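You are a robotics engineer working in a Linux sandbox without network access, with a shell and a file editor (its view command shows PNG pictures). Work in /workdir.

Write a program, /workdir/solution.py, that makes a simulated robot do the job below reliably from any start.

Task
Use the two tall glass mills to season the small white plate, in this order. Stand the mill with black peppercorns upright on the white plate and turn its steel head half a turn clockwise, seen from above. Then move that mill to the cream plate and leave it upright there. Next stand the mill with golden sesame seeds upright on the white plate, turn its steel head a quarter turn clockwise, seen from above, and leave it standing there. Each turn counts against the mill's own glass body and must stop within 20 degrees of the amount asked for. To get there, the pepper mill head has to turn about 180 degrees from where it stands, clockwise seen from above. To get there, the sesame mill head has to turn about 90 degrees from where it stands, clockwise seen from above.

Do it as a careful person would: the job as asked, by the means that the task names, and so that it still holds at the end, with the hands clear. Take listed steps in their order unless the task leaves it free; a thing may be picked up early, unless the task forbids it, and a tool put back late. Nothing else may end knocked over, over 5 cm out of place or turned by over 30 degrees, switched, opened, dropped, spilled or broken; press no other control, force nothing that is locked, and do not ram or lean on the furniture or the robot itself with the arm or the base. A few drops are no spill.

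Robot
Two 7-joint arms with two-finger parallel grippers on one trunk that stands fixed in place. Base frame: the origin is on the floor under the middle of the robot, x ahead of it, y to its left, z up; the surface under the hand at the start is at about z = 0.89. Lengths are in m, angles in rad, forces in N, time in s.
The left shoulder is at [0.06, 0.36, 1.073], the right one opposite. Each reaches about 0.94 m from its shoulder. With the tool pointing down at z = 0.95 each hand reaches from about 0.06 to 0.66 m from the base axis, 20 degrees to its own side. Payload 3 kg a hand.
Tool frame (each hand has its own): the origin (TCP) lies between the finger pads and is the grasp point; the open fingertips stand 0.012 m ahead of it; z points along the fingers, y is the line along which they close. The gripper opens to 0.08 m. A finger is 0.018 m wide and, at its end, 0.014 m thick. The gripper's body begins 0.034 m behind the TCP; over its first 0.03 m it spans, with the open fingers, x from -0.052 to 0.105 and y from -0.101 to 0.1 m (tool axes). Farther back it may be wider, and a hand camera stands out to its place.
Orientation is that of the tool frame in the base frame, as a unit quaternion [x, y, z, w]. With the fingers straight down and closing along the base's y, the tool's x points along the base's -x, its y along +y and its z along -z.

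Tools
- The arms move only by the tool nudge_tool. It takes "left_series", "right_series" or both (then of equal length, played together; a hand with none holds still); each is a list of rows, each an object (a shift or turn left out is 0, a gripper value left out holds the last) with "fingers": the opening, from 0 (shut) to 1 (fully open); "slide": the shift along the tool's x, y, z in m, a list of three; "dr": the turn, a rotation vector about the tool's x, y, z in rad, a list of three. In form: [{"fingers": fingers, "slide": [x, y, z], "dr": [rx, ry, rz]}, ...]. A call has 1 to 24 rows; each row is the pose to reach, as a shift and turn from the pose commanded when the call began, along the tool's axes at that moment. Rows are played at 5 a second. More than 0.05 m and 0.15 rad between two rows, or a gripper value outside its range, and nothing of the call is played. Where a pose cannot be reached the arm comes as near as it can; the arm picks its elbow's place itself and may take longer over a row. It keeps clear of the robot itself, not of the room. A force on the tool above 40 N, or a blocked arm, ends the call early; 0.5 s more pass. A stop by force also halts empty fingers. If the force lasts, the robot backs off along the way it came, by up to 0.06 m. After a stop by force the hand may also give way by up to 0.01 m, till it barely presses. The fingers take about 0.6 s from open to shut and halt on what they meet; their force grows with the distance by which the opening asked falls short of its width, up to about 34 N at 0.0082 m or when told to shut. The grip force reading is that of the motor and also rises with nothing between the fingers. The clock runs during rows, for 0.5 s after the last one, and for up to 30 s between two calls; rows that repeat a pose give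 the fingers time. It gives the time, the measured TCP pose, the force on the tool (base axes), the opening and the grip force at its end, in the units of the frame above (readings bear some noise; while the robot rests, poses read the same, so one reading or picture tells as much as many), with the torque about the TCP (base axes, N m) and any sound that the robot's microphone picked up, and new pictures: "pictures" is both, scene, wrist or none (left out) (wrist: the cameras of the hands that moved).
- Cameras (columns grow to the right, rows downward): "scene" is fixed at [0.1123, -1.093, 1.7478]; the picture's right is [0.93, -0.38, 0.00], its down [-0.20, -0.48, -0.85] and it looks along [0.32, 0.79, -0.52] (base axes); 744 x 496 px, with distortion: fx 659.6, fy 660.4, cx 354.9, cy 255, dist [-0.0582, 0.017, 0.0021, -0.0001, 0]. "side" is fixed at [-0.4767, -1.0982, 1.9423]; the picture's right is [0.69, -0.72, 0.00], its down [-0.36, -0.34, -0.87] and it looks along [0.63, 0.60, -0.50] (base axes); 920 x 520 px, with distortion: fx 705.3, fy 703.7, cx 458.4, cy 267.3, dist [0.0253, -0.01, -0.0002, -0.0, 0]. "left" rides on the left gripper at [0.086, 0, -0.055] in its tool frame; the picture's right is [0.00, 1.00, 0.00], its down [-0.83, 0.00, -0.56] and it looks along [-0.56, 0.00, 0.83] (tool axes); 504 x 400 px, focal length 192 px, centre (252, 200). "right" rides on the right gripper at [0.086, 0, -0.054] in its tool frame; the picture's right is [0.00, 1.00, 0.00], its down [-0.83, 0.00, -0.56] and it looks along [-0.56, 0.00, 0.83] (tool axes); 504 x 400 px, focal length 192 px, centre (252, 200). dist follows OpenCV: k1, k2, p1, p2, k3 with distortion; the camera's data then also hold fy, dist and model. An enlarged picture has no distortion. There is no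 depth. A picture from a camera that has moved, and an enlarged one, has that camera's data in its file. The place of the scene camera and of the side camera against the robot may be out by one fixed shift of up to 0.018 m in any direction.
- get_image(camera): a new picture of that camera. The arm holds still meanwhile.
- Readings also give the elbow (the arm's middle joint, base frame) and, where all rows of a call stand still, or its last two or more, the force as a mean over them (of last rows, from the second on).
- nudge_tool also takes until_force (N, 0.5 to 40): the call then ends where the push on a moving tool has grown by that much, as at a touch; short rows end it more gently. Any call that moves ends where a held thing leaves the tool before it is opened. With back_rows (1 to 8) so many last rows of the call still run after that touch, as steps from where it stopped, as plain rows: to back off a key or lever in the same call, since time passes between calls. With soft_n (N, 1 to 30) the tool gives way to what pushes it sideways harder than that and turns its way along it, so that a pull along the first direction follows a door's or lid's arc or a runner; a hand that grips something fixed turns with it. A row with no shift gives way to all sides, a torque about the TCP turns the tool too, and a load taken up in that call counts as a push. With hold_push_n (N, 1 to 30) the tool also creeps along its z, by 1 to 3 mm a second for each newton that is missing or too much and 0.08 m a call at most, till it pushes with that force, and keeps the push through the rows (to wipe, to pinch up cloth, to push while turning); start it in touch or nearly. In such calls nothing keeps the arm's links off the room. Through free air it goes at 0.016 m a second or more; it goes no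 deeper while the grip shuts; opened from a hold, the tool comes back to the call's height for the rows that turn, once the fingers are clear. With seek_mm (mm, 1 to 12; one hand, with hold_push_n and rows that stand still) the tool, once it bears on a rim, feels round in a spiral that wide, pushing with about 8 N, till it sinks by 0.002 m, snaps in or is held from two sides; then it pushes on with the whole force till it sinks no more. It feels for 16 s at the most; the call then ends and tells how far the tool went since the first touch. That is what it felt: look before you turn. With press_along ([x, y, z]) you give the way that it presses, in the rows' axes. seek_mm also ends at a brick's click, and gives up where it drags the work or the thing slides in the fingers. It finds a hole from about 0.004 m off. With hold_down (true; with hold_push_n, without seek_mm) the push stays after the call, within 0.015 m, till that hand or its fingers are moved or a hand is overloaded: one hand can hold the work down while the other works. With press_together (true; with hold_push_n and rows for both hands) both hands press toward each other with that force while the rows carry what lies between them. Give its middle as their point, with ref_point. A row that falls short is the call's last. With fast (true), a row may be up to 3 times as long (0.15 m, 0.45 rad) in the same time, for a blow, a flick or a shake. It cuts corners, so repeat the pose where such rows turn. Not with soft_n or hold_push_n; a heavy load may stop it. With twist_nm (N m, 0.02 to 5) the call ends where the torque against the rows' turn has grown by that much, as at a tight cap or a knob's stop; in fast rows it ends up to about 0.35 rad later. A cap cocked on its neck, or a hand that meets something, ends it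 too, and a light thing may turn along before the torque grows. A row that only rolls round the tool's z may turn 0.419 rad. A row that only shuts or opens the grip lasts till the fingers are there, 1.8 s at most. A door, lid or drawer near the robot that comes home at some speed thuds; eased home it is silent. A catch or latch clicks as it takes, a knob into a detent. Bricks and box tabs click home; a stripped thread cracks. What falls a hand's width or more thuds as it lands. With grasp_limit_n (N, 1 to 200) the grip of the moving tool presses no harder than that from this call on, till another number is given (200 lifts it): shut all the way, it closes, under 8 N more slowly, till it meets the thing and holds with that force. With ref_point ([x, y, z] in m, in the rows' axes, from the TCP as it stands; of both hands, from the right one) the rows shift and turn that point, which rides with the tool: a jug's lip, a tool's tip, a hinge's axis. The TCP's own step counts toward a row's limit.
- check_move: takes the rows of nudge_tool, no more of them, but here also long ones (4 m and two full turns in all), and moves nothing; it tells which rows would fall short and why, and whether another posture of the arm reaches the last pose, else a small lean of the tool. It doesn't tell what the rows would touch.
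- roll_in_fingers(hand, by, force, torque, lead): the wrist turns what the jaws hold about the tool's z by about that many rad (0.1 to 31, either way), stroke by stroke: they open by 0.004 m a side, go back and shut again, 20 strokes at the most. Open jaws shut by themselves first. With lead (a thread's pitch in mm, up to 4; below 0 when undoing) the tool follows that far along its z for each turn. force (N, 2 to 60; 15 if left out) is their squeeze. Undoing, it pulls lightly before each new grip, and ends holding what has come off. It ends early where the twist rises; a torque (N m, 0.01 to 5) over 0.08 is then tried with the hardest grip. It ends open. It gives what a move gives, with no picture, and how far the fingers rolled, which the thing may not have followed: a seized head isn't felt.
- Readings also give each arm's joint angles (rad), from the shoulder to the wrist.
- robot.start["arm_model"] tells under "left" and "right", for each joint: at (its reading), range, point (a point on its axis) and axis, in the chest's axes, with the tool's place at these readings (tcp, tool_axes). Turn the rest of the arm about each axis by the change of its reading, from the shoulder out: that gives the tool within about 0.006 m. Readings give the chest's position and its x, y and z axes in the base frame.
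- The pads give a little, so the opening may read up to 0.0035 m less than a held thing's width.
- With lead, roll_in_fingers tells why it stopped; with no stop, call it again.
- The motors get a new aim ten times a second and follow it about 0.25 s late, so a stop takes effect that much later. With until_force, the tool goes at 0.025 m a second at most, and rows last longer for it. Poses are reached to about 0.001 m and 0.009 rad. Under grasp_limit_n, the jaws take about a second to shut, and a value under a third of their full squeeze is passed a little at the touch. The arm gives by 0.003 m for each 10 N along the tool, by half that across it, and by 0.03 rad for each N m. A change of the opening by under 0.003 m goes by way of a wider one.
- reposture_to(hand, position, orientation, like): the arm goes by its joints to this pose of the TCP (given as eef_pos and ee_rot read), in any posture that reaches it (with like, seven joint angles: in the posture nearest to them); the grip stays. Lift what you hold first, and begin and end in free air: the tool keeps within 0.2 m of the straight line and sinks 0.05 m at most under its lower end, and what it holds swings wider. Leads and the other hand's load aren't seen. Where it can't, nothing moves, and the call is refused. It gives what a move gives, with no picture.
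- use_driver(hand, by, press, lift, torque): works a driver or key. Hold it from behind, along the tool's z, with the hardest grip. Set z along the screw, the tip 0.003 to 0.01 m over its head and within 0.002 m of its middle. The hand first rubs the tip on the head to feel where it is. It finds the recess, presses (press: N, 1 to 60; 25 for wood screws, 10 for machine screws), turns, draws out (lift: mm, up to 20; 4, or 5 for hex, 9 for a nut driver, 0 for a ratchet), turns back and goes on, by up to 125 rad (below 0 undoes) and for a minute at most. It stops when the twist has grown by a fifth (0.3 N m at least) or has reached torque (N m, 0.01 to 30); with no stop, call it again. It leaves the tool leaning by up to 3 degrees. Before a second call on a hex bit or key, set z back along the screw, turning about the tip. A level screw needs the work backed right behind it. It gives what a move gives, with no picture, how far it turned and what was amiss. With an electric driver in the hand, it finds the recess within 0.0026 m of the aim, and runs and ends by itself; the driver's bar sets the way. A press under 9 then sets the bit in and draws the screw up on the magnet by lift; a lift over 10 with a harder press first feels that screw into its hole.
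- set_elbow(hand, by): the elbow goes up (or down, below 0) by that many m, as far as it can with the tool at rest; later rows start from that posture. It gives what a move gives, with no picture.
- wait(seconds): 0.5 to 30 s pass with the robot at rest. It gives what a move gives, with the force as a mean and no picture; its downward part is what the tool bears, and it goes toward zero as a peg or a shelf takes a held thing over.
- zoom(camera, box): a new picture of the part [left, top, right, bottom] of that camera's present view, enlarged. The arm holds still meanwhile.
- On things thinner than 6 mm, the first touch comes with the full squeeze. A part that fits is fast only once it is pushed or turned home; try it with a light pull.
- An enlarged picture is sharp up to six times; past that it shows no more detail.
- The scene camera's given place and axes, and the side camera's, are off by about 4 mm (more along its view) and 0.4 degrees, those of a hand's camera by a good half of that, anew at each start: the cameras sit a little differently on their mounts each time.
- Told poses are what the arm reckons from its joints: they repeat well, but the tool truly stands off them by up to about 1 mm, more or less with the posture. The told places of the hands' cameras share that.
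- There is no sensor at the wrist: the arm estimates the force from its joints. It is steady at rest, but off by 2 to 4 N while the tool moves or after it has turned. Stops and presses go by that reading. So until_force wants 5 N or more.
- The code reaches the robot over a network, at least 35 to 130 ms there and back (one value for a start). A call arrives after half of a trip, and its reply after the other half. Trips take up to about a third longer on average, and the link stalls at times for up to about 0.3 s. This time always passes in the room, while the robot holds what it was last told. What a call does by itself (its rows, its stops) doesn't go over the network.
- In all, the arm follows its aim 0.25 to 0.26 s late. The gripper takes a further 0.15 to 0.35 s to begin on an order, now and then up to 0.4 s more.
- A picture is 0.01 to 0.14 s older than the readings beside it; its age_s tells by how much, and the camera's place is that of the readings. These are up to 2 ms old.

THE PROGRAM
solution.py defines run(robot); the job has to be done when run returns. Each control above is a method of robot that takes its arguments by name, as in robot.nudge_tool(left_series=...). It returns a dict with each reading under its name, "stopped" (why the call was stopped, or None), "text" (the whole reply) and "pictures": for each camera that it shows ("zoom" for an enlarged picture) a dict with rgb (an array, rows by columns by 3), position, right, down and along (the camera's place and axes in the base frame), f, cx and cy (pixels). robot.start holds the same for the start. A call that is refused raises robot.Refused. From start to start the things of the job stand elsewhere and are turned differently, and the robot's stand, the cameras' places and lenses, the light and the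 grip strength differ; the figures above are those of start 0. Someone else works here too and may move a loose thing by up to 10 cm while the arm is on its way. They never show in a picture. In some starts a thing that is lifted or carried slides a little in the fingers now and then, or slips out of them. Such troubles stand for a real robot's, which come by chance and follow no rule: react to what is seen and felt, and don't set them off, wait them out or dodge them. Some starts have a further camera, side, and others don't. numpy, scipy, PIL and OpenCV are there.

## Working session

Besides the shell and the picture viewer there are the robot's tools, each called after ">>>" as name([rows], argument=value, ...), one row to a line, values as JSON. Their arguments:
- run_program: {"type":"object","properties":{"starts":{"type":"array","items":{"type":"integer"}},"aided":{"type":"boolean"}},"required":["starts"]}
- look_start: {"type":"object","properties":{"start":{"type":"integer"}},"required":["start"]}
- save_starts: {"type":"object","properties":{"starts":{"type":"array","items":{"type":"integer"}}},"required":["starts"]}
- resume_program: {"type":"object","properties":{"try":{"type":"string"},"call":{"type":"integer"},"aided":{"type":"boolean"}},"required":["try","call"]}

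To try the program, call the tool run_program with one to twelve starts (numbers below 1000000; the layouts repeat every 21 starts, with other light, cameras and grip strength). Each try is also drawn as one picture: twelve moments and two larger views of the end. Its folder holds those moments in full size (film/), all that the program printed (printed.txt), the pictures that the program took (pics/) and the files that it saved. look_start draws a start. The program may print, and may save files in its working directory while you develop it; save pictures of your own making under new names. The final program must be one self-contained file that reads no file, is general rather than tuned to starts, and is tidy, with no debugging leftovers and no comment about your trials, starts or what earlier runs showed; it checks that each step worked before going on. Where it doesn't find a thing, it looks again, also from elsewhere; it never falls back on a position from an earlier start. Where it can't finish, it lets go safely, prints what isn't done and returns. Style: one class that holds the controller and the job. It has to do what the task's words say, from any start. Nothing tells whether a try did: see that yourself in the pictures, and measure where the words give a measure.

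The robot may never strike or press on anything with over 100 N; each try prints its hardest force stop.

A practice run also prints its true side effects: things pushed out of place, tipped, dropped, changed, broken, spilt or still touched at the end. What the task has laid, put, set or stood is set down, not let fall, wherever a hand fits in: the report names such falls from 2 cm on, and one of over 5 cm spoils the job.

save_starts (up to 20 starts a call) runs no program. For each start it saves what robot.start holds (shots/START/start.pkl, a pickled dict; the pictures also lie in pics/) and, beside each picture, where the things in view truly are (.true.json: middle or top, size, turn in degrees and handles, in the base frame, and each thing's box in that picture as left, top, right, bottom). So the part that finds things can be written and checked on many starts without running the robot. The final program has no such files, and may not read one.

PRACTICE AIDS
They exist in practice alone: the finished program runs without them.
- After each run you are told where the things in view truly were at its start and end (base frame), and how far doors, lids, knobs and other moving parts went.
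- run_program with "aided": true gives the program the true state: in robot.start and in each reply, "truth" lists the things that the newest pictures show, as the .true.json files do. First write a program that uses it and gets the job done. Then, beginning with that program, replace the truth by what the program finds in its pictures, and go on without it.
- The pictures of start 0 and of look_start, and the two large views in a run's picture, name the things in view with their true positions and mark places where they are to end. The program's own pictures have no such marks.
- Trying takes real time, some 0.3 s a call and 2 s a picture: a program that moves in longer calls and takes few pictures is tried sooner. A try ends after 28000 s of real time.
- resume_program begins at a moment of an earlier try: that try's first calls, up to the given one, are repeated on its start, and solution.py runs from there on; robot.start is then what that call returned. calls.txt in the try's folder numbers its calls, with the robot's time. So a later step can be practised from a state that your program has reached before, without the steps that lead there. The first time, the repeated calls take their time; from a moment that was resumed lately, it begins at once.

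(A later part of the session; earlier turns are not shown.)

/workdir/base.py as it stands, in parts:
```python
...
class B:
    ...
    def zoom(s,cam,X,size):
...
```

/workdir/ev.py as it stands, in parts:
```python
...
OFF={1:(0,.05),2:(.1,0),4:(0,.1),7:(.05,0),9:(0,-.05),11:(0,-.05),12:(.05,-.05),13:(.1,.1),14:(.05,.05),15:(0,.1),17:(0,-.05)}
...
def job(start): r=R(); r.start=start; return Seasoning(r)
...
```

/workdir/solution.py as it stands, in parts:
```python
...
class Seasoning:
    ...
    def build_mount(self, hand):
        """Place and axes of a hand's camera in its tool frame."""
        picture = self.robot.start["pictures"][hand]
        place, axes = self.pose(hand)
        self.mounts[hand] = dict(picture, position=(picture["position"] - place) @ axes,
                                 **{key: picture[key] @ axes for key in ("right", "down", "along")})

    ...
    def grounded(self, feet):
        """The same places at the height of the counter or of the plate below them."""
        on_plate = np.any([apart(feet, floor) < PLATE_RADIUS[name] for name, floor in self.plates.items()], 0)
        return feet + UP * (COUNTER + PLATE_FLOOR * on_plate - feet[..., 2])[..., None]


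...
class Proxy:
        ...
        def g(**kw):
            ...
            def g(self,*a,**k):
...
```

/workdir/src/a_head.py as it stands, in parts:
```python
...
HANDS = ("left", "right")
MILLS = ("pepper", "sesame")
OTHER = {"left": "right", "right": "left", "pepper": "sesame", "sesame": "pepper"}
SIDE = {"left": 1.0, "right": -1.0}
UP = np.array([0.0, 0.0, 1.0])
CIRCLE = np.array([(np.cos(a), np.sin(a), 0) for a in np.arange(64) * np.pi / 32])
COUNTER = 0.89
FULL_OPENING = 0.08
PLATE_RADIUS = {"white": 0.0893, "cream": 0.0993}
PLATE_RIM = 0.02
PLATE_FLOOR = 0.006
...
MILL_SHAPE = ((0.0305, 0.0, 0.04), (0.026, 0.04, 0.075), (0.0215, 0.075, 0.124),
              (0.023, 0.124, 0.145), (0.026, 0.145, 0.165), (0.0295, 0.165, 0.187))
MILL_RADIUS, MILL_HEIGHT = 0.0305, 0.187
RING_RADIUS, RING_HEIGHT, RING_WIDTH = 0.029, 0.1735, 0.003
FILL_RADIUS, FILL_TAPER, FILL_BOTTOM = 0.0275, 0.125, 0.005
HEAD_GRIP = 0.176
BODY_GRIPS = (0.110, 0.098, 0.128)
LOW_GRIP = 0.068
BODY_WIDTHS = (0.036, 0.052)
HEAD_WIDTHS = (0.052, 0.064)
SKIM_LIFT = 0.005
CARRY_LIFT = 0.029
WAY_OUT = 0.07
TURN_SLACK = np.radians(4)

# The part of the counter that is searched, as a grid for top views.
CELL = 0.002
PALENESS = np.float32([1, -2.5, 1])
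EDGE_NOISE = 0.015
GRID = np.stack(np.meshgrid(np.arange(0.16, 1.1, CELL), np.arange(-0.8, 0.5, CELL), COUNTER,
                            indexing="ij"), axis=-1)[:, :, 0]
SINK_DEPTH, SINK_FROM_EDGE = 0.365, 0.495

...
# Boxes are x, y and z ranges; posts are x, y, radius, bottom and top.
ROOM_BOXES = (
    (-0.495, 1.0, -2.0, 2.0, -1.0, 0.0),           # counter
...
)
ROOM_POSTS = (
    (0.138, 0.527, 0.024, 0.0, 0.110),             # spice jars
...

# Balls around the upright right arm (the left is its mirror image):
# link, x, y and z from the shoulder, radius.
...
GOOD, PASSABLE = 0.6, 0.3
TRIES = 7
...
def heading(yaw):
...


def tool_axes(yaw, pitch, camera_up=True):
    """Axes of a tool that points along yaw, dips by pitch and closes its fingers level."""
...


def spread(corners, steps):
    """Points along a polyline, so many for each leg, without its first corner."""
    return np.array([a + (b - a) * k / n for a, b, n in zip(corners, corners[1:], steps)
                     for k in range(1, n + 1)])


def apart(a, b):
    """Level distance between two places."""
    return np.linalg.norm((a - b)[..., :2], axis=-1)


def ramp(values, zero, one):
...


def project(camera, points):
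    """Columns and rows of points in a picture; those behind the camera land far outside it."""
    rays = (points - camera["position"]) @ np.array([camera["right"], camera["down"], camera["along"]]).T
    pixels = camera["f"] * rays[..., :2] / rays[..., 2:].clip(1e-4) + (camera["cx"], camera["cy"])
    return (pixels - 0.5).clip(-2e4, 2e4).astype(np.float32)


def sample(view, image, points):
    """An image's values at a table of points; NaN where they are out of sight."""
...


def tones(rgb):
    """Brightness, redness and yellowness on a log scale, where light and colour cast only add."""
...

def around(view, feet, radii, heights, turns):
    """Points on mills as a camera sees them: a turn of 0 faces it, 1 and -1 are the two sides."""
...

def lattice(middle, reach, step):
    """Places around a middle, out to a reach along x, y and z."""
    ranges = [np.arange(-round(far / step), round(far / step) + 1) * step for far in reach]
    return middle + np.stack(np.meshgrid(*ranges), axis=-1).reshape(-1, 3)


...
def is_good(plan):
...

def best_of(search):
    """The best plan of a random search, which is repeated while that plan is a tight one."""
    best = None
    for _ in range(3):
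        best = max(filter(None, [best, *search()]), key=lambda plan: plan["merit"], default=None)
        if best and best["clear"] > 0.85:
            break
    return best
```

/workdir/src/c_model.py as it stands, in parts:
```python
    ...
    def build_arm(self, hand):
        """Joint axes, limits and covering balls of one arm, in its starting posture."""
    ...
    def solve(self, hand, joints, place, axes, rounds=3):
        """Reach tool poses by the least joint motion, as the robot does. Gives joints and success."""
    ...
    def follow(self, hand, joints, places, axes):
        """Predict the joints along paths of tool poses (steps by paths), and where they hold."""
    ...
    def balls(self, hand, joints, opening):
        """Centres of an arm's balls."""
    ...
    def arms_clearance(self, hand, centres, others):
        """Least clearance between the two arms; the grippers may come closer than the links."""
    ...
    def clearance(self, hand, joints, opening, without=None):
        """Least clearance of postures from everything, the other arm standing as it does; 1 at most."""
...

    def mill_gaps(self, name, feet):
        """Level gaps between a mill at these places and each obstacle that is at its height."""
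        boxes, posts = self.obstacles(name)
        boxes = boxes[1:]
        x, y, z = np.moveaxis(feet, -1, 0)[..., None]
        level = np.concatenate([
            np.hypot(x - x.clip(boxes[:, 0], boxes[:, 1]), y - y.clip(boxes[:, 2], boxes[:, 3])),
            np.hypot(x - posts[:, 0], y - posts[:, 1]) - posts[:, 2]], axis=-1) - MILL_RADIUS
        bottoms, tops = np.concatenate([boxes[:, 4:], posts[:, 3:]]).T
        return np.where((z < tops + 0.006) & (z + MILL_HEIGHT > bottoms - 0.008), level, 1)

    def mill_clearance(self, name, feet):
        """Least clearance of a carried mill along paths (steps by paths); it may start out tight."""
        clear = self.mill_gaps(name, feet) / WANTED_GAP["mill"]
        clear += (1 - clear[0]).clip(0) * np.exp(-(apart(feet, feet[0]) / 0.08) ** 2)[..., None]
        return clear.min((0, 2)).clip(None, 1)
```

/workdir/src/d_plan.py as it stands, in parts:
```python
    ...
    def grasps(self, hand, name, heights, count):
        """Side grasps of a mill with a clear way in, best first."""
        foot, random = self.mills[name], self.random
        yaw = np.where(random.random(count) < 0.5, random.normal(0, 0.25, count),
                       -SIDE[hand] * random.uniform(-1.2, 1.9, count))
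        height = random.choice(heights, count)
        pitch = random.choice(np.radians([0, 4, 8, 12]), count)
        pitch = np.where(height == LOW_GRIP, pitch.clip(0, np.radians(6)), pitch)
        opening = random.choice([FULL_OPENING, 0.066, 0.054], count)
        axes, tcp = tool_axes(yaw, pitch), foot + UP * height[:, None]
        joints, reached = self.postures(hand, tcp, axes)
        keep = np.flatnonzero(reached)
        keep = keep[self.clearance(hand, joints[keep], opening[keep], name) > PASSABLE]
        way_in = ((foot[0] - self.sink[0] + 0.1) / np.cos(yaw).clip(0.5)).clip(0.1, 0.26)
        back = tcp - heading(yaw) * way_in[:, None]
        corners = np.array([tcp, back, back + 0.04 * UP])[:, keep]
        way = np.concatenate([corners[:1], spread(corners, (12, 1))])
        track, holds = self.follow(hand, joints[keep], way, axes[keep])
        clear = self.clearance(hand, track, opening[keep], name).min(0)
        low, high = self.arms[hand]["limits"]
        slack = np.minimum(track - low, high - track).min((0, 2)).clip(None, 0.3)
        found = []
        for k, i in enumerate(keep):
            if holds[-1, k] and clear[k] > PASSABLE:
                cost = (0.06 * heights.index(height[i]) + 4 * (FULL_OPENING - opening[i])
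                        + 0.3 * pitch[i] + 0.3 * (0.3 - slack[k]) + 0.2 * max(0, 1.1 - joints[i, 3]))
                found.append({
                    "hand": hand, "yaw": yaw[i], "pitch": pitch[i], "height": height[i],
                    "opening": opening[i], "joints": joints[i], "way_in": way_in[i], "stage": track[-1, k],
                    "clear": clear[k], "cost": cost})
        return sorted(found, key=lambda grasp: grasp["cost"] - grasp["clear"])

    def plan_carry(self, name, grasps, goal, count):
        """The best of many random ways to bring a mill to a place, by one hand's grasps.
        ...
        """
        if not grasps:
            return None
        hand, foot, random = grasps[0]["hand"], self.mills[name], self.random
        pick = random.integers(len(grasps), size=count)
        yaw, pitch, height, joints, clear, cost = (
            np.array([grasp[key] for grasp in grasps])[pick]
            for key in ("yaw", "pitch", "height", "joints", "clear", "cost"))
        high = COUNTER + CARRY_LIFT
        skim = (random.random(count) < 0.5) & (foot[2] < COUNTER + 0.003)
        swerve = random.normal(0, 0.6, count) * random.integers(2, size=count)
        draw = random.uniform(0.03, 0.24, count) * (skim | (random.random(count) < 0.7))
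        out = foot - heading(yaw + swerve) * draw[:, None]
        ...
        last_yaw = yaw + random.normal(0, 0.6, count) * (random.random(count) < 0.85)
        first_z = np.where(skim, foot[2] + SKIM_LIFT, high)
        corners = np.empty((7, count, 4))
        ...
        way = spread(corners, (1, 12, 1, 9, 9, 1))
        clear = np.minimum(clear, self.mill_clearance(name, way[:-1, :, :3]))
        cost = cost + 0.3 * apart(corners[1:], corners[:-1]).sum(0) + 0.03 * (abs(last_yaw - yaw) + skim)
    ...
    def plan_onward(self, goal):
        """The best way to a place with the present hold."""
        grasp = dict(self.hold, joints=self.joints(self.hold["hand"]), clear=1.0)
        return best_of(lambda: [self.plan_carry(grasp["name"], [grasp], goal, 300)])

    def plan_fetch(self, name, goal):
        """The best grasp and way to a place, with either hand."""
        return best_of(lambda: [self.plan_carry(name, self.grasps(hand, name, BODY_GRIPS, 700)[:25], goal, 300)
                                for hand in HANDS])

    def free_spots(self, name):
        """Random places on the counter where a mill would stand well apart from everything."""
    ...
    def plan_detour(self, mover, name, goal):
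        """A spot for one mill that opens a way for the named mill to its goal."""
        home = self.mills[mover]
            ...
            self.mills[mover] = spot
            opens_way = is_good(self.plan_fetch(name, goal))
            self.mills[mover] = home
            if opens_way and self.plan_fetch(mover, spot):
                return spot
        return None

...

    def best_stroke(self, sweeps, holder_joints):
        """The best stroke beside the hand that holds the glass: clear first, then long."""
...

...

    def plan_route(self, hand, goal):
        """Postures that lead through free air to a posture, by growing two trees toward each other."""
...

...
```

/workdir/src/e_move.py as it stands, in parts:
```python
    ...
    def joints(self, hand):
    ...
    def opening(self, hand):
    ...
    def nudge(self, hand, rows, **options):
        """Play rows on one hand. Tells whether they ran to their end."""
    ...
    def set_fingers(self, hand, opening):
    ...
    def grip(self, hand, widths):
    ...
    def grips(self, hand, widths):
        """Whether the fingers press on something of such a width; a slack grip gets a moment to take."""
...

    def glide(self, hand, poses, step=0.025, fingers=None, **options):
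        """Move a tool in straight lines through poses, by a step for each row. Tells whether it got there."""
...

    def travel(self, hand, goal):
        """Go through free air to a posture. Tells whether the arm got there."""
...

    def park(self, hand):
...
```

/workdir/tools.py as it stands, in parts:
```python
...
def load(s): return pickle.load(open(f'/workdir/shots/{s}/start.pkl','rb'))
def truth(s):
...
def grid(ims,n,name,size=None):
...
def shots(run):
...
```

View /workdir/v/g.png

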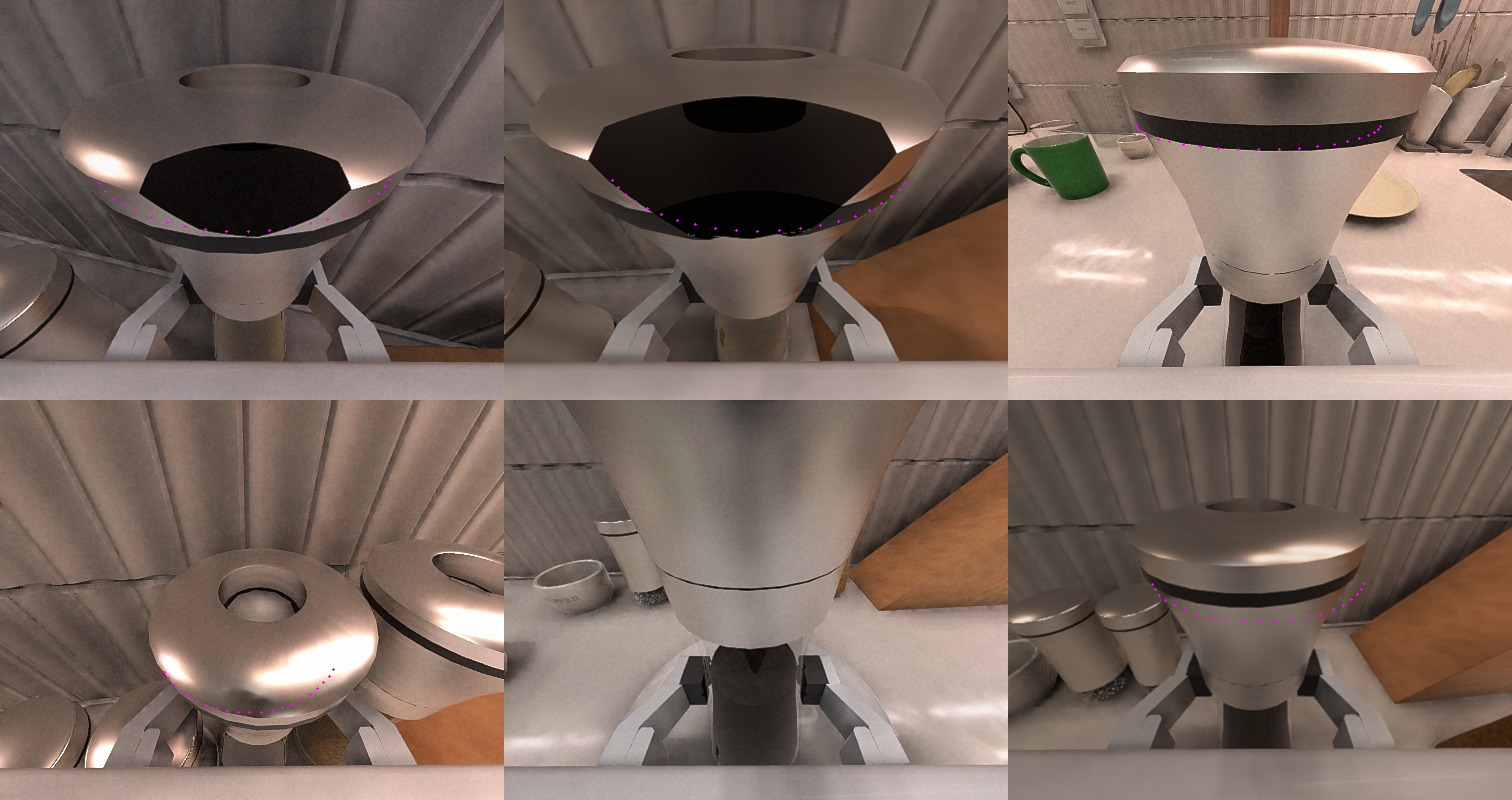

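```bash
cd /workdir && export OMP_NUM_THREADS=1; cat > src/b_job.py <<'E'
class Seasoning:
    """The controller and the job."""

    def __init__(self, robot):
        self.robot = robot
        self.reading = robot.start
        self.random = np.random.default_rng(0)
        self.arms, self.mounts, self.rest = {}, {}, {}
        self.sink = None                    # x and y of its far left corner
        self.mills, self.plates = {}, {}    # middles of their feet and of their floors
        self.sightings = {name: {} for name in THINGS}
        self.hold = None                    # the grasp of the hand that is around a mill's glass
        self.turned = dict.fromkeys(MILLS, 0.0)
        for hand in HANDS:
            self.build_arm(hand)
            self.build_mount(hand)

    # ---------------------------------------------------------------- the job

    def run(self):
        steps = [
            ("find the mills and the plates", self.survey),
            ("stand the pepper mill on the white plate", self.bring, "pepper", "white"),
            ("turn the pepper mill's head half a turn", self.grind, "pepper", np.pi),
            ("stand the pepper mill on the cream plate", self.bring, "pepper", "cream"),
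            ("stand the sesame mill on the white plate", self.bring, "sesame", "white"),
            ("turn the sesame mill's head a quarter turn", self.grind, "sesame", np.pi / 2),
            ("leave the pepper mill on the cream plate", self.bring, "pepper", "cream"),
            ("leave the sesame mill on the white plate", self.bring, "sesame", "white")]
        for done, (_, step, *arguments) in enumerate(steps):
            try:
                step(*arguments)
            except (RuntimeError, self.robot.Refused) as trouble:
                print("Stopped:", trouble)
                print("Not done:", "; ".join(left[0] for left in steps[done:]))
                self.give_up()
                return
        print("Done: turned the pepper mill by {:.0f} and the sesame mill by {:.0f} degrees.".format(
            *np.degrees(list(self.turned.values()))))

    def survey(self):
        """Swing the hands out to where their cameras overlook the counter, and find everything."""
        for hand in HANDS:
            self.set_fingers(hand, FULL_OPENING)
            self.glide(hand, [viewpoint(hand, *VIEWPOINTS[0])], 0.04)
            self.rest[hand] = self.joints(hand)
            self.centre_mount(hand)
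        self.locate(THINGS)
        self.look(*HANDS)

    def bring(self, name, plate):
        """Stand a mill on a plate, until it is seen there with the hands away."""
        for _ in range(TRIES):
            if not self.stands_on(name, plate):
                plan = self.plan_fetch(name, self.plates[plate])
                if plan:
                    self.move_mill(name, plan["grasp"], plate=plate)
                else:
                    self.make_room(name, self.plates[plate])
                self.locate(THINGS)
        if not self.stands_on(name, plate):
            raise RuntimeError(f"the {name} mill did not get onto the {plate} plate")

    def grind(self, name, angle):
        """Turn a mill's head clockwise on the white plate, while the other hand holds its glass."""
        for _ in range(TRIES):
            self.bring(name, "white")
            stroke = self.plan_turn(name)
            if stroke and self.take(name, stroke["grasp"]):
                self.turn_head(name, stroke, angle)
                self.park(stroke["hand"])
            self.withdraw()
            self.locate(THINGS)
            if angle - self.turned[name] < TURN_SLACK:
                return
        raise RuntimeError(f"the {name} mill's head turned by only {np.degrees(self.turned[name]):.0f} degrees")

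    def give_up(self):
        """Set down what is carried, open the hands and take them away, as far as that can be done."""
        try:
            if self.hold:
                self.set_fingers(OTHER[self.hold["hand"]], FULL_OPENING)
            if self.sink is not None:
                self.withdraw()
        except (RuntimeError, self.robot.Refused) as trouble:
            print("The hands are not clear:", trouble)

    def stands_on(self, name, plate):
        return apart(self.mills[name], self.plates[plate]) < 0.02

    # ---------------------------------------------------------------- handling a mill

    def move_mill(self, name, grasp, plate=None, spot=None):
        """Make one attempt to stand a mill on a plate or on a spot of the counter."""
        if self.take(name, grasp):
            self.carry(plate, spot)
        self.withdraw()

    def make_room(self, name, goal):
        """Set the other mill out of the way, or this one where a hand can take it further."""
        for mover in (OTHER[name], name):
            plan = self.plan_detour(mover, name, goal)
            if plan:
                self.move_mill(mover, plan["grasp"], spot=plan["spot"])
                return

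    def take(self, name, grasp):
        """Grip a mill's glass, looking on the way in. Backs out if it is gone or things have moved."""
        hand, planned = grasp["hand"], self.places()
        self.set_fingers(hand, grasp["opening"])
        if not self.travel(hand, grasp["stage"]):
            return False
        way_back = [self.pose(hand)]
        for distance in (grasp["way_in"], *(d for d in (0.1, 0.05, 0) if d < grasp["way_in"] - 0.03)):
            in_place = name in self.look(hand) and not self.moved_since(planned)
            pose = grasp_pose(grasp, self.mills[name] - distance * heading(grasp["yaw"]))
            if not in_place or not self.glide(hand, [pose], 0.02 if distance else 0.012):
                self.glide(hand, way_back)
                return False
            way_back.insert(0, pose)
        self.hold = dict(grasp, name=name, lifted=False)
        return self.grip(hand, BODY_WIDTHS)

    def carry(self, plate, spot):
        """Carry the gripped mill in short legs and set it down, watching the grip and the goal."""
        hand, name = self.hold["hand"], self.hold["name"]
        way, planned = [], self.places()
        self.sightings[name].clear()
        for _ in range(5 * TRIES):
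            if not self.grips(hand, BODY_WIDTHS):
                return
            if way or not plate:
                self.look(OTHER[hand])
            else:
                self.search([plate], [OTHER[hand]])
            goal = self.plates[plate] if plate else spot
            if apart(self.mills[name], goal) < 0.012:
                if not self.hold["lifted"]:
                    return
                self.set_down()
                way = []
                continue
            if not way or self.moved_since(planned):
                plan, planned = self.plan_onward(goal), self.places()
                if not plan:
                    return
                way = plan["way"]
            if not self.carry_to(way.pop(0)):
                way = []

    def carry_to(self, corner):
        """Move the gripped mill to a row of its way. Tells whether it got there."""
        hold = self.hold
        hold.update(yaw=corner[3], lifted=True, way_in=WAY_OUT, opening=FULL_OPENING)
        arrived = self.glide(hold["hand"], [grasp_pose(hold, corner[:3])], 0.015)
        place, axes = self.pose(hold["hand"])
        hold["yaw"] = np.arctan2(axes[1, 2], axes[0, 2])
        self.mills[hold["name"]] = place - UP * hold["height"]
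        return arrived

    def set_down(self):
        """Lower the gripped mill until it is felt to stand, twice at the same height."""
        hold = self.hold
        hand, name = hold["hand"], hold["name"]
        self.mills[name] = self.grounded(self.mills[name])
        for _ in range(4):
            before = self.pose(hand)[0][2]
            self.glide(hand, [grasp_pose(hold, self.mills[name] - 0.004 * UP)], 0.003, until_force=7)
            if before - self.pose(hand)[0][2] < 0.002:
                break
        hold["lifted"] = False

    def put_aside(self):
        """Set the lifted mill down where it is, or on the nearest free spot if a plate's rim is below."""
        name = self.hold["name"]
        if self.over_rim(self.mills[name]):
            spots = sorted(self.free_spots(name), key=lambda spot: apart(spot, self.mills[name]))
            for corner in next(filter(None, map(self.plan_onward, spots[:20])), {"way": []})["way"]:
                self.carry_to(corner)
        self.set_down()

    def withdraw(self):
        """Let go of the mill once it stands, back away from it and bring both arms to rest."""
        if self.hold:
            hand = self.hold["hand"]
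            if self.hold["lifted"] and self.opening(hand) > BODY_WIDTHS[0]:
                self.put_aside()
            hold, self.hold = self.hold, None
            self.set_fingers(hand, hold["opening"])
            place, axes = self.pose(hand)
            self.glide(hand, [(place - hold["way_in"] * heading(hold["yaw"]), axes)])
        for hand in HANDS:
            self.park(hand)

    def turn_head(self, name, stroke, angle):
        """Turn the head in equal strokes, counting what the wrist turns while both grips hold."""
        hand, axes, holder = stroke["hand"], stroke["axes"], self.hold["hand"]
        self.set_fingers(hand, FULL_OPENING)
        if not self.travel(hand, stroke["stage"]):
            return
        stage, head = self.pose(hand), self.pose(holder)[0] + UP * (HEAD_GRIP - self.hold["height"])
        fine = (self.glide(hand, [(head - 0.045 * axes[:, 2], axes)])
                and self.glide(hand, [(head, axes)], until_force=15))
        while fine and angle - self.turned[name] > TURN_SLACK:
            left = angle - self.turned[name]
            share = min(left / np.ceil((left - TURN_SLACK) / stroke["span"]), stroke["span"])
            fine = self.grip(hand, HEAD_WIDTHS) and self.grips(holder, BODY_WIDTHS)
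            if fine:
                before = self.pose(hand)[1]
                fine = self.glide(hand, [(head, Rotation.from_rotvec(-UP * share).as_matrix() @ axes)])
                if self.grips(hand, HEAD_WIDTHS) and self.grips(holder, BODY_WIDTHS):
                    self.turned[name] -= Rotation.from_matrix(self.pose(hand)[1] @ before.T).as_rotvec()[2]
                else:
                    fine = False
            self.set_fingers(hand, FULL_OPENING)
            fine = self.glide(hand, [(head, axes)]) and fine
        self.glide(hand, [stage])

E
python - <<'E'
s=open('src/a_head.py').read()
s=s.replace("RING_RADIUS, RING_HEIGHT, RING_WIDTH = 0.029, 0.1735, 0.003\n","")
s=s.replace("SKIM_LIFT = 0.005\nCARRY_LIFT = 0.029\n","")
s=s.replace("BODY_GRIPS = (0.110, 0.098, 0.128)\nLOW_GRIP = 0.068\n","""# Heights to carry a mill at, best first, and how far it can slide there before it widens and is caught.
CARRY_GRIPS = {0.110: 0.005, 0.098: 0.017, 0.128: 0.007}
HOLD_GRIPS = (0.098, 0.068)
""")
s=s.replace('MILLS = ("pepper", "sesame")\n','MILLS = ("pepper", "sesame")\nTHINGS = ("white", "cream", *MILLS)\n')
s=s.replace("# The part of the counter that is searched","""# Where the left hand looks from (the right one opposite): x, y, z and yaw. It rests at the first.
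VIEWPOINTS = ((0.35, 0.41, 1.31, -0.8), (0.38, 0.12, 1.32, -0.2), (0.47, 0.36, 1.27, -1.3),
              (0.28, 0.26, 1.27, -0.4))

# The part of the counter that is searched""")
s=s.replace("def spread(corners","""def grasp_pose(grasp, foot):
    return foot + UP * grasp["height"], tool_axes(grasp["yaw"], grasp["pitch"])


def viewpoint(hand, x, y, z, yaw):
    return np.array([x, y * SIDE[hand], z]), tool_axes(yaw * SIDE[hand], 1.3, False)


def spread(corners""")
s=s.replace("SINK_DEPTH, SINK_FROM_EDGE = 0.365, 0.495","SINK_DEPTH, SINK_FROM_EDGE = 0.361, 0.495")
# shift the map by 13 mm in y
import re
a=s.index("ROOM_BOXES = ("); b=s.index("ROOM_POSTS = ("); c=s.index("# Balls around the upright")
def sh(block,idx):
    out=[]
    for l in block.split('\n'):
        m=re.match(r'    \((.*?)\),\s*(#.*)?$',l)
        if m:
            v=m.group(1).split(', ')
            for i in idx:
                if abs(float(v[i]))<0.99: v[i]='%.3f'%(float(v[i])+.013)
            l='    (%s),'%', '.join(v)
            if m.group(2): l=l.ljust(51)+m.group(2)
        out.append(l)
    return '\n'.join(out)
s=s[:a]+sh(s[a:b],(2,3))+sh(s[b:c],(1,))+s[c:]
open('src/a_head.py','w').write(s)

s=open('src/d_plan.py').read()
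s=s.replace('''        pitch = random.choice(np.radians([0, 4, 8, 12]), count)
        pitch = np.where(height == LOW_GRIP, pitch.clip(0, np.radians(6)), pitch)
''','''        pitch = random.choice(np.radians([-3, 0, 3, 6]), count)
''').replace("+ 0.3 * pitch[i] +","+ 0.3 * abs(pitch[i]) +")
s=s.replace("        high = COUNTER + CARRY_LIFT\n","        sag = np.array([CARRY_GRIPS[at] for at in height])\n        high = COUNTER + PLATE_RIM + sag + 0.004\n")
s=s.replace("foot[2] + SKIM_LIFT","foot[2] + sag + 0.003").replace("self.mill_clearance(name, way[:-1, :, :3])","self.mill_clearance(name, way[:-1, :, :3], sag[:, None])")
s=s.replace('''        return best_of(lambda: [self.plan_carry(name, self.grasps(hand, name, BODY_GRIPS, 700)[:25], goal, 300)
                                for hand in HANDS])''','''        return best_of(lambda: [
            self.plan_carry(name, self.grasps(hand, name, list(CARRY_GRIPS), 700)[:25], goal, 400)
            for hand in HANDS])''')
s=s.replace('''"""A spot for one mill that opens a way for the named mill to its goal."""''','''"""A plan to set one mill on a spot that opens a way for the named mill to its goal."""''')
s=s.replace('''            if opens_way and self.plan_fetch(mover, spot):
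                return spot
''','''            plan = opens_way and self.plan_fetch(mover, spot)
            if plan:
                return dict(plan, spot=spot)
''')
s=s.replace("opens_way = is_good(self.plan_fetch(name, goal))","onward = self.plan_fetch(name, goal)").replace("plan = opens_way and self","plan = onward and onward[\"clear\"] > GOOD and self")
a=s.index('    def best_stroke'); b=s.index('    def plan_route')
s=s[:a]+'''    def best_stroke(self, sweeps, grasp):
        """The best stroke beside the hand that holds the glass: clear first, then long."""
        hand = sweeps["hand"]
        if not len(sweeps["cost"]):
            return None
        holder = self.balls(grasp["hand"], grasp["joints"], 0.045)
        clear = np.minimum(sweeps["clear"], self.arms_clearance(hand, sweeps["centres"], holder))
        clear = np.minimum.accumulate(clear.clip(None, grasp["clear"]))[6:]
        spans = np.arange(15, 91, 7.5)
        merit = clear - grasp["cost"] - sweeps["cost"] - 0.08 * np.ceil(90 / spans)[:, None]
        step, best = np.unravel_index(merit.argmax(), merit.shape)
        if clear[step, best] <= PASSABLE:
            return None
        return {"hand": hand, "grasp": grasp, "stage": sweeps["stage"][best], "axes": sweeps["axes"][best],
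                "span": np.radians(spans[step]), "clear": clear[step, best], "merit": merit[step, best]}

    def plan_turn(self, name):
        """A grasp of a standing mill's glass, and the other hand's stroke at its head."""
        def search():
            for hand in HANDS:
                sweeps = self.sweeps(OTHER[hand], name, (90, 90, 60, 45, 30), 600)
                varied = {}
                for grasp in self.grasps(hand, name, HOLD_GRIPS, 500):
                    varied.setdefault((round(grasp["yaw"] / 0.25), grasp["height"]), grasp)
                yield from (self.best_stroke(sweeps, grasp) for grasp in varied.values())
        return best_of(search)

'''+s[b:]
open('src/d_plan.py','w').write(s)

s=open('src/c_model.py').read()
s=s.replace("def mill_gaps(self, name, feet):","def mill_gaps(self, name, feet, sag=0):").replace("(z < tops + 0.006)","(z - sag < tops + 0.002)")
s=s.replace("def mill_clearance(self, name, feet):","def mill_clearance(self, name, feet, sag):").replace("self.mill_gaps(name, feet) /","self.mill_gaps(name, feet, sag) /")
open('src/c_model.py','w').write(s)
E
cat > src/f_look.py <<'E'
    # ---------------------------------------------------------------- pictures

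    def build_mount(self, hand):
        """A hand camera's place and axes in the tool frame, and the counter's tone as it sees it."""
        picture = self.robot.start["pictures"][hand]
        place, axes = self.pose(hand)
        middle = lattice(np.array([0.53, -0.05, COUNTER]), (0.17, 0.3), 0.01)
        self.mounts[hand] = dict(
            picture, position=(picture["position"] - place) @ axes, sideways=0.0,
            counter=np.nanmedian(sample(picture, tones(picture["rgb"]), middle[None])[0], axis=0),
            **{key: picture[key] @ axes for key in ("right", "down", "along")})

    def centre_mount(self, hand):
        """Measure how far a camera sits to the side: the open fingers are each other's mirror image."""
        mount, pad = self.mounts[hand], np.array([0, 0.048, -0.003])
        lasting = np.min([np.hypot(*np.gradient(cv2.GaussianBlur(tones(view["rgb"])[..., 0], (0, 0), 1)))
                          for view in (mount, self.snap(hand, True))], axis=0).clip(0, 0.1)
        column, row = project(mount, pad).astype(int)
        match = cv2.matchTemplate(lasting[row - 38:row + 38, ::-1][:, column - 55:column + 55].copy(),
                                  lasting[row - 35:row + 35, column - 30:column + 30], cv2.TM_CCOEFF_NORMED)
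        if match.max() > 0.45:
            depth = (pad - mount["position"]) @ mount["along"]
            mount["sideways"] = (match.max(0).argmax() - 25) / 2 * depth / mount["f"]

    def snap(self, hand, whole):
        """A view from a hand: the whole picture, or one enlarged around the known things."""
        mount = self.mounts[hand]
        place, axes = self.pose(hand)
        size = mount["rgb"].shape[1::-1]
        box = np.array([(0, 0), size])
        if not whole:
            camera = dict(mount, position=place + axes @ mount["position"],
                          **{key: axes @ mount[key] for key in ("right", "down", "along")})
            near = np.vstack([lattice(0, (0.16, 0.16), 0.16), MILL_HEIGHT * UP])
            pixels = project(camera, np.vstack([thing + near for thing in self.places().values()]))
            box = np.clip([pixels.min(0), pixels.max(0)], [[0], [60]], size - np.array([[60], [0]]))
        reply = self.robot.zoom(camera=hand, box=box.astype(int).ravel().tolist())
        return self.prepare(hand, reply["pictures"]["zoom"])

    def prepare(self, hand, picture):
        """Add a picture's tones against the counter's, with the robot's own parts blanked out."""
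        mount = self.mounts[hand]
        view = dict(picture, position=picture["position"] + mount["sideways"] * np.array(picture["right"]))
        outlines = []
        for owner, arm in self.arms.items():
            centres = self.balls(owner, self.joints(owner), self.opening(owner))
            for centre, radius in zip(centres, arm["radii"] + 0.004):
                ray = centre - view["position"]
                if ray @ view["along"] > radius:
                    across = np.linalg.svd(ray[None])[2][1:] / np.sqrt(radius ** -2 - 1 / (ray @ ray))
                    outlines.append(centre + CIRCLE[::4, :2] @ across)
        view["tones"] = tones(picture["rgb"]) - mount["counter"]
        view["tones"][covered(view, outlines)] = np.nan
        return view

    def top_view(self, view, height):
        """A view's tones on the grid at a height above the counter, with the mills blanked out."""
        hidden = covered(view, mill_outlines(self.mills.values()))
        return sample(view, np.where(hidden[..., None], np.nan, view["tones"]), GRID + height * UP)

    @staticmethod
    def match_outline(top, outline, normals, least_seen):
        """How well a top view's edges follow an outline, for each cell of the grid.

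        The normals point to the paler side. If less than the least share of
        the outline is in sight, that counts against the match.
        """
        cells = np.round(outline[:, :2] / CELL).astype(int)
        pad, (rows, columns) = np.abs(cells).max(), GRID.shape[:2]
        along_x, along_y = np.gradient(cv2.GaussianBlur(top @ PALENESS, (3, 3), 0.9))
        slope = np.pad(np.nan_to_num(along_x + 1j * along_y), pad).astype(np.complex64)
        direction = slope / np.hypot(np.abs(slope), EDGE_NOISE)
        signed, unsigned, sight = direction * np.abs(direction), direction ** 2, np.float32(slope != 0)
        fit = seen = 0
        for (i, j), (x, y, _) in zip(cells + pad, normals):
            window, back = np.s_[i:i + rows, j:j + columns], complex(x, -y)
            fit = fit + (signed[window] * back + unsigned[window] * back ** 2).real / 2
            seen = seen + sight[window]
        return fit / np.maximum(seen, least_seen * len(cells))

    def find_sink(self, view):
        """The sink's far left corner, from the strong edges of its sides and of the counter's front."""
        sides = [(-far, 0, 0, 0, 1, 0) for far in np.linspace(0.04, SINK_DEPTH - 0.04, 20)]
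        sides += [(x, -far, 0, paler, 0, 0) for far in np.linspace(0.04, 0.2, 10)
                  for x, paler in ((0, 1), (-SINK_DEPTH, -1))]
        sides += [(-SINK_FROM_EDGE, y, 0, 1, 0, 0) for y in np.linspace(0, 0.5, 10)]
        fit = self.match_outline(0.3 * self.top_view(view, 0), *np.hsplit(np.array(sides), 2), 0.65)
        self.q = [fit.max(), fit[apart(GRID, peak(GRID, fit)) > 0.03].max()]  # DEV
        return peak(GRID, fit)[:2] if fit.max() > 0.68 else None

    def in_range(self, places, near):
        """Whether places are on the free part of the counter, and near a place if one is given."""
        x, y = np.moveaxis(places[..., :2] - self.sink, -1, 0)
        free = (x > -SINK_FROM_EDGE) & (x < 0.19) & (y > 0) & (y < 0.84)
        return free if near is None else free & (apart(places, near) < 0.14)

    def find_plate(self, view, name, near):
        """A plate's floor, from its rim; its tone tells the cream plate from the white one."""
        radius, top = PLATE_RADIUS[name], self.top_view(view, PLATE_RIM)
        fit = self.match_outline(top, radius * CIRCLE, -CIRCLE, 0.4) * self.in_range(GRID, near)
        self.q = [fit.max(), 0]  # DEV
        while fit.max() > 0.56:
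            middle = peak(GRID, fit)
            yellowness = top[apart(GRID, middle) < radius, 2]
            self.q = [fit.max(), fit[apart(GRID, middle) > 0.03].max(), np.nanmedian(yellowness)]  # DEV
            if (np.nanmedian(yellowness) > 0.045) == (name == "cream"):
                return middle + PLATE_FLOOR * UP
            fit[apart(GRID, middle) < 0.05] = 0
        return None

    def find_mill(self, view, name, near):
        """An upright mill's foot, from the outline of its black or golden filling."""
        brightness, redness, yellowness = np.moveaxis(cv2.GaussianBlur(view["tones"], (3, 3), 0.8), -1, 0)
        if name == "pepper":
            likeness = ramp(brightness, -0.8, -1.5) * ramp(redness, -0.3, -0.1) * ramp(yellowness, 0.5, 0.35)
        else:
            likeness = ramp(yellowness - 0.7 * redness, 0.09, 0.23) * ramp(redness, -0.2, 0)
        others = [foot for other, foot in self.mills.items() if other != name]
        likeness[covered(view, mill_outlines(others)) & (likeness < 0.5)] = np.nan
        feet = GRID[::3, ::3][self.in_range(GRID[::3, ::3], near)]
        for margin, needed in ((0.008, 0.75), (0.005, 0.5)):
            feet = self.grounded(feet)
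            scores = self.match_filling(view, likeness, feet, margin)
            self.q = [scores.max(), scores[apart(feet, peak(feet, scores)) > 0.04].max()] if margin > 0.006 else self.q + [scores.max()]  # DEV
            if scores.max() < needed:
                return None
            foot = peak(feet, scores)
            feet = lattice(foot, (0.014, 0.014), 0.001)
        return self.grounded(foot)

    @staticmethod
    def match_filling(view, likeness, feet, margin):
        """The contrast across the filling's sides and its bottom, for mills at these places."""
        outline = [(height, side, 0) for height in np.linspace(0.02, 0.08, 5) for side in (-1, 1)]
        outline += [(FILL_BOTTOM, turn, -1) for turn in np.linspace(-0.65, 0.65, 10)]
        heights, turns, ends = np.repeat(outline, 2, axis=0).T
        gaps = np.tile([margin - 0.003, margin], len(outline))
        inner, outer = (sample(view, likeness, around(
            view, feet, FILL_RADIUS - FILL_TAPER * heights + gap, heights + ends * gap / 2, turns))
            for gap in (-gaps, gaps))
        contrast = (inner - outer).reshape(len(feet), 2, -1)
        return (np.nan_to_num(contrast).mean(2) / np.isfinite(contrast).mean(2).clip(0.5)).mean(1)

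    # ---------------------------------------------------------------- keeping track of things

    def look(self, *hands, anywhere=False):
        """Update the places of the things that these hands' cameras show, and give their names."""
        found = set()
        for hand in sorted(hands, reverse=True):
            view = self.snap(hand, anywhere)
            if self.sink is None:
                self.sink = self.find_sink(view)
            for name in THINGS:
                if self.sink is not None and not self.holds(name):
                    find = self.find_mill if name in MILLS else self.find_plate
                    place = find(view, name, None if anywhere else self.places()[name])
                    if place is not None:
                        self.record(name, place, view["position"])
                        found.add(name)
        return found

    def record(self, name, place, eye):
        """Merge a sighting with those from other viewpoints, or start afresh if the thing has moved."""
        places, sightings = self.mills if name in MILLS else self.plates, self.sightings[name]
        ray, key = place - eye, tuple(eye.round(1))
        across = np.eye(3) - np.outer(ray, ray) / (ray @ ray)
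        weight = across[:2, :2] / (0.0007 + 0.004 * np.linalg.norm(ray)) ** 2
        change = (place - (sightings[key][1] if key in sightings else places.get(name, place)))[:2]
        if change @ weight @ change > (8 if key in sightings else 25):
            sightings.clear()
        sightings[key] = weight, place
        merged = np.linalg.solve(sum(weight for weight, _ in sightings.values()),
                                 sum(weight @ seen[:2] for weight, seen in sightings.values()))
        places[name] = np.append(merged, place[2])

    def search(self, names, hands):
        """Look for things where they were, then anywhere, then from elsewhere. Gives those not found."""
        missing = set(names)
        if len(self.places()) == len(THINGS):
            missing -= self.look(*hands)
        if missing:
            missing -= self.look(*hands, anywhere=True)
        for elsewhere in VIEWPOINTS[1:]:
            for hand in hands:
                if missing and self.can_glide(hand, *viewpoint(hand, *elsewhere)):
                    back = self.pose(hand)
                    self.glide(hand, [viewpoint(hand, *elsewhere)], 0.04)
                    missing -= self.look(hand, anywhere=True)
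                    self.glide(hand, [back], 0.04)
        return missing

    def locate(self, names):
        missing = self.search(names, HANDS)
        if missing:
            raise RuntimeError("cannot find " + ", ".join(
                f"the {name} mill standing" if name in MILLS else f"the {name} plate" for name in missing))

    def places(self):
        return {**self.mills, **self.plates}

    def holds(self, name):
        return self.hold is not None and self.hold["name"] == name

    def moved_since(self, places):
        return any(apart(place, places[name]) > 0.015
                   for name, place in self.places().items() if not self.holds(name))

    def over_rim(self, foot):
        return any(0.025 < apart(foot, floor) < PLATE_RADIUS[name] + MILL_RADIUS + 0.005
                   for name, floor in self.plates.items())

    def grounded(self, feet):
        """The same places at the height of the counter or of the plate below them."""
        plates = sum(apart(feet, floor) < PLATE_RADIUS[name] for name, floor in self.plates.items())
        return feet + UP * (COUNTER + PLATE_FLOOR * (plates > 0) - feet[..., 2])[..., None]

E
python - <<'E'
s=open('src/a_head.py').read()
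a=s.index('def lattice'); b=s.index('def best_of')
s=s[:a]+'''def covered(view, outlines):
    """The pixels that these convex shapes cover."""
    mask = np.zeros(view["rgb"].shape[:2], np.uint8)
    for outline in outlines:
        if ((outline - view["position"]) @ view["along"]).min() > 0:
            cv2.fillConvexPoly(mask, cv2.convexHull(project(view, outline).round().astype(np.int32)), 1)
    return mask > 0


def mill_outlines(feet):
    return [np.vstack([foot + (radius + 0.003) * CIRCLE + UP * height for height in heights])
            for foot in feet for radius, *heights in MILL_SHAPE]


def lattice(middle, reach, step):
    """Places around a middle, out to a reach along x and y."""
    ranges = [np.arange(-round(far / step), round(far / step) + 1) * step for far in reach]
    return middle + np.stack(np.meshgrid(*ranges, 0), axis=-1).reshape(-1, 3)


def peak(places, scores):
    """The middle of the best scoring places."""
    places, scores = places.reshape(-1, 3), scores.ravel()
    weights = (scores - scores.max() + 0.02).clip(0) * (apart(places, places[scores.argmax()]) < 0.01)
    return weights @ places / weights.sum()


'''+s[b:]
s=s.replace('def apart(a, b):','''def between(pose, goal, step):
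    """Tool poses in a straight line from one to another, at most a step and a small turn apart."""
    (place, axes), (goal_place, goal_axes) = pose, goal
    turn = Rotation.from_matrix(axes.T @ goal_axes).as_rotvec()
    count = int(max(np.linalg.norm(goal_place - place) / step, np.linalg.norm(turn) / 0.11)) + 1
    return [(place + share * (goal_place - place), axes @ Rotation.from_rotvec(share * turn).as_matrix())
            for share in np.arange(1, count + 1) / count]


def apart(a, b):''')
open('src/a_head.py','w').write(s)
s=open('src/e_move.py').read()
a=s.index('    def glide'); b=s.index('    def travel')
s=s[:a]+'''    def glide(self, hand, poses, step=0.025, **options):
        """Move a tool in straight lines through poses, by a step for each row. Tells whether it got there."""
        path = [self.pose(hand)]
        for pose in poses:
            path += between(path[-1], pose, step)
        for first in range(1, len(path), 24):
            (place, axes), part = self.pose(hand), path[first:first + 24]
            rows = [{"slide": ((goal - place) @ axes).tolist(),
                     "dr": Rotation.from_matrix(axes.T @ goal_axes).as_rotvec().tolist()}
                    for goal, goal_axes in part]
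            if not self.nudge(hand, rows, **options) or np.linalg.norm(self.pose(hand)[0] - part[-1][0]) > 0.006:
                return False
        return True

    def can_glide(self, hand, *pose):
        """Whether a straight move is clear of all that is known."""
        if self.sink is None:
            return True
        places, axes = (np.array(part)[:, None] for part in zip(*between(self.pose(hand), pose, 0.02)))
        track, holds = self.follow(hand, self.joints(hand)[None], places, axes)
        return holds.all() and self.clearance(hand, track, self.opening(hand)).min() > GOOD

'''+s[b:]
open('src/e_move.py','w').write(s)
s=open('src/b_job.py').read().replace("self.locate(THINGS)","self.locate()"); open('src/b_job.py','w').write(s)
s=open('src/f_look.py').read().replace('''    def locate(self, names):
        missing = self.search(names, HANDS)''','''    def locate(self):
        missing = self.search(THINGS, HANDS)'''); open('src/f_look.py','w').write(s)
E
cat > build.py <<'E'
import sys,glob
s=''.join(open(f).read() for f in sorted(glob.glob('/workdir/src/*.py')))
if len(sys.argv)>1: s+=open('/workdir/'+sys.argv[1]).read()
else: s=''.join(l for l in s.splitlines(True) if not l.rstrip().endswith('# DEV'))
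compile(s,'solution.py','exec'); open('/workdir/solution.py','w').write(s); print(len(s.splitlines()),'lines')
E
cat > offline.py <<'E'
from ev import *
from multiprocessing import Pool
REST=shots('009_start7')['shots'][0]['reading']
def make(n,seed=0,noise=0.003):
    j=job(load(n)); j.reading=dict(REST); j.random=np.random.default_rng(seed); g=np.random.default_rng(seed+100*n); j.rest={h:j.joints(h) for h in HANDS}
    j.sink=np.array([0.745,-0.473])+OFF.get(n%21,(0,0))+g.normal(0,noise,2)
    for t in truth(n):
        c=t['centre'][:2]+g.normal(0,noise,2)
        if t['name'] in('pepper mill','sesame mill'): j.mills[t['name'][:6]]=np.r_[c,0.89]
        if t['name']=='side plate': j.plates['white' if t['size'][0]<0.19 else 'cream']=np.r_[c,0.896]
    return j
def G(g): return '%s%.0f/%.0f/%.0f/%.0f'%(g['hand'][0],np.degrees(g['yaw']),np.degrees(g['pitch']),g['height']*1e3,g['opening']*1e3)
def F(j,n,pl):
    p=j.plan_fetch(n,j.plates[pl]); r=p and j.plan_route(p['grasp']['hand'],p['grasp']['stage']); j.mills[n]=j.plates[pl]
    return 'NONE' if not p else '%s c%.2f%s'%(G(p['grasp']),p['clear'],'' if r else ' NOROUTE')
def one(a):
    n,seed=a; j=make(n,seed); t=time.time(); o='%d.%d pep %s'%(n,seed,F(j,'pepper','white'))
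    k=j.plan_turn('pepper'); o+=' | turn '+('NONE' if not k else '%s span%.0f p%.0f c%.2f'%(G(k['grasp']),np.degrees(k['span']),np.degrees(np.arcsin(-k['axes'][2,2])),k['clear']))
    return o+' | cream %s | ses %s %.0fs'%(F(j,'pepper','cream'),F(j,'sesame','white'),time.time()-t)
if __name__=='__main__':
    A=[(int(n),s) for n in sys.argv[2:] for s in range(int(sys.argv[1]))]
    for o in Pool(2).imap(one,A): print(o,flush=True)
E
time python offline.py 3 1 4 5 10 15 18
```

```text
1.0 pep r-10/0/110/80 c1.00 | turn r84/0/98/80 span90 p90 c1.00 | cream r90/0/110/80 c1.00 | ses NONE 7s
1.1 pep r7/0/110/80 c1.00 | turn r92/0/98/80 span90 p90 c1.00 | cream r15/0/110/80 c1.00 | ses l16/0/110/80 c0.36 8s
1.2 pep r-3/0/110/80 c1.00 | turn r37/0/98/80 span90 p90 c1.00 | cream r9/0/110/80 c1.00 | ses NONE 7s
4.0 pep r-10/0/110/80 c1.00 | turn r73/0/98/80 span90 p90 c1.00 | cream l25/0/110/80 c1.00 | ses r2/0/110/80 c0.46 10s
4.1 pep r-6/3/110/80 c1.00 | turn r67/0/98/80 span90 p90 c1.00 | cream l10/0/110/80 c1.00 | ses r1/0/110/80 c0.50 9s
4.2 pep r3/0/110/80 c1.00 | turn r75/0/98/80 span90 p90 c1.00 | cream l-77/0/110/80 c1.00 | ses r-0/0/110/80 c0.46 10s
5.0 pep r-10/0/110/80 c1.00 | turn r101/0/98/80 span90 p90 c1.00 | cream l16/0/110/80 c1.00 | ses l-5/0/110/80 c0.39 8s
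5.1 pep r-20/0/110/80 c1.00 | turn r67/0/98/80 span90 p90 c1.00 | cream r-35/0/110/80 c1.00 | ses l-3/0/110/80 c0.50 9s
5.2 pep r-35/0/110/80 c1.00 | turn r102/0/98/80 span90 p90 c1.00 | cream l23/0/110/80 c1.00 | ses l-4/0/110/80 c0.48 8s
10.0 pep l-4/6/128/66 c0.43 | turn l-107/0/98/80 span90 p90 c1.00 | cream l-7/0/110/80 c1.00 | ses l-3/0/110/80 c0.50 9s
10.1 pep r-12/6/128/54 c0.33 | turn l-3/0/98/80 span90 p90 c1.00 | cream l-10/0/110/80 c1.00 | ses l0/-3/110/66 c0.61 8s
10.2 pep NONE | turn l12/0/98/80 span90 p90 c1.00 | cream l2/0/110/80 c1.00 | ses l-0/-3/110/66 c0.67 8s
15.0 pep r-10/0/110/80 c1.00 | turn r73/0/98/80 span90 p90 c1.00 | cream r-34/0/110/80 c1.00 | ses r2/0/110/80 c0.50 7s
15.1 pep r-8/0/110/80 c1.00 | turn r67/0/98/80 span90 p90 c1.00 | cream l12/0/110/80 c1.00 | ses l3/-3/110/80 c0.65 7s
15.2 pep r-10/3/110/80 c1.00 | turn r18/0/98/80 span90 p90 c1.00 | cream l23/0/110/80 c1.00 | ses r3/0/110/80 c0.43 6s
18.0 pep l-7/6/128/54 c0.44 | turn r10/3/68/80 span15 p45 c0.91 | cream l-0/0/110/80 c1.00 | ses r-2/-3/110/80 c0.58 4s
18.1 pep l-4/3/128/54 c0.38 | turn r5/3/68/80 span15 p45 c0.69 | cream r54/0/110/80 c1.00 | ses r-2/0/110/54 c0.43 5s
18.2 pep NONE | turn r10/3/68/80 span15 p45 c1.00 | cream l14/0/110/80 c1.00 | ses r-2/0/110/54 c0.35 4s
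real	1m8.717s
user	1m46.263s
sys	0m25.748s
```

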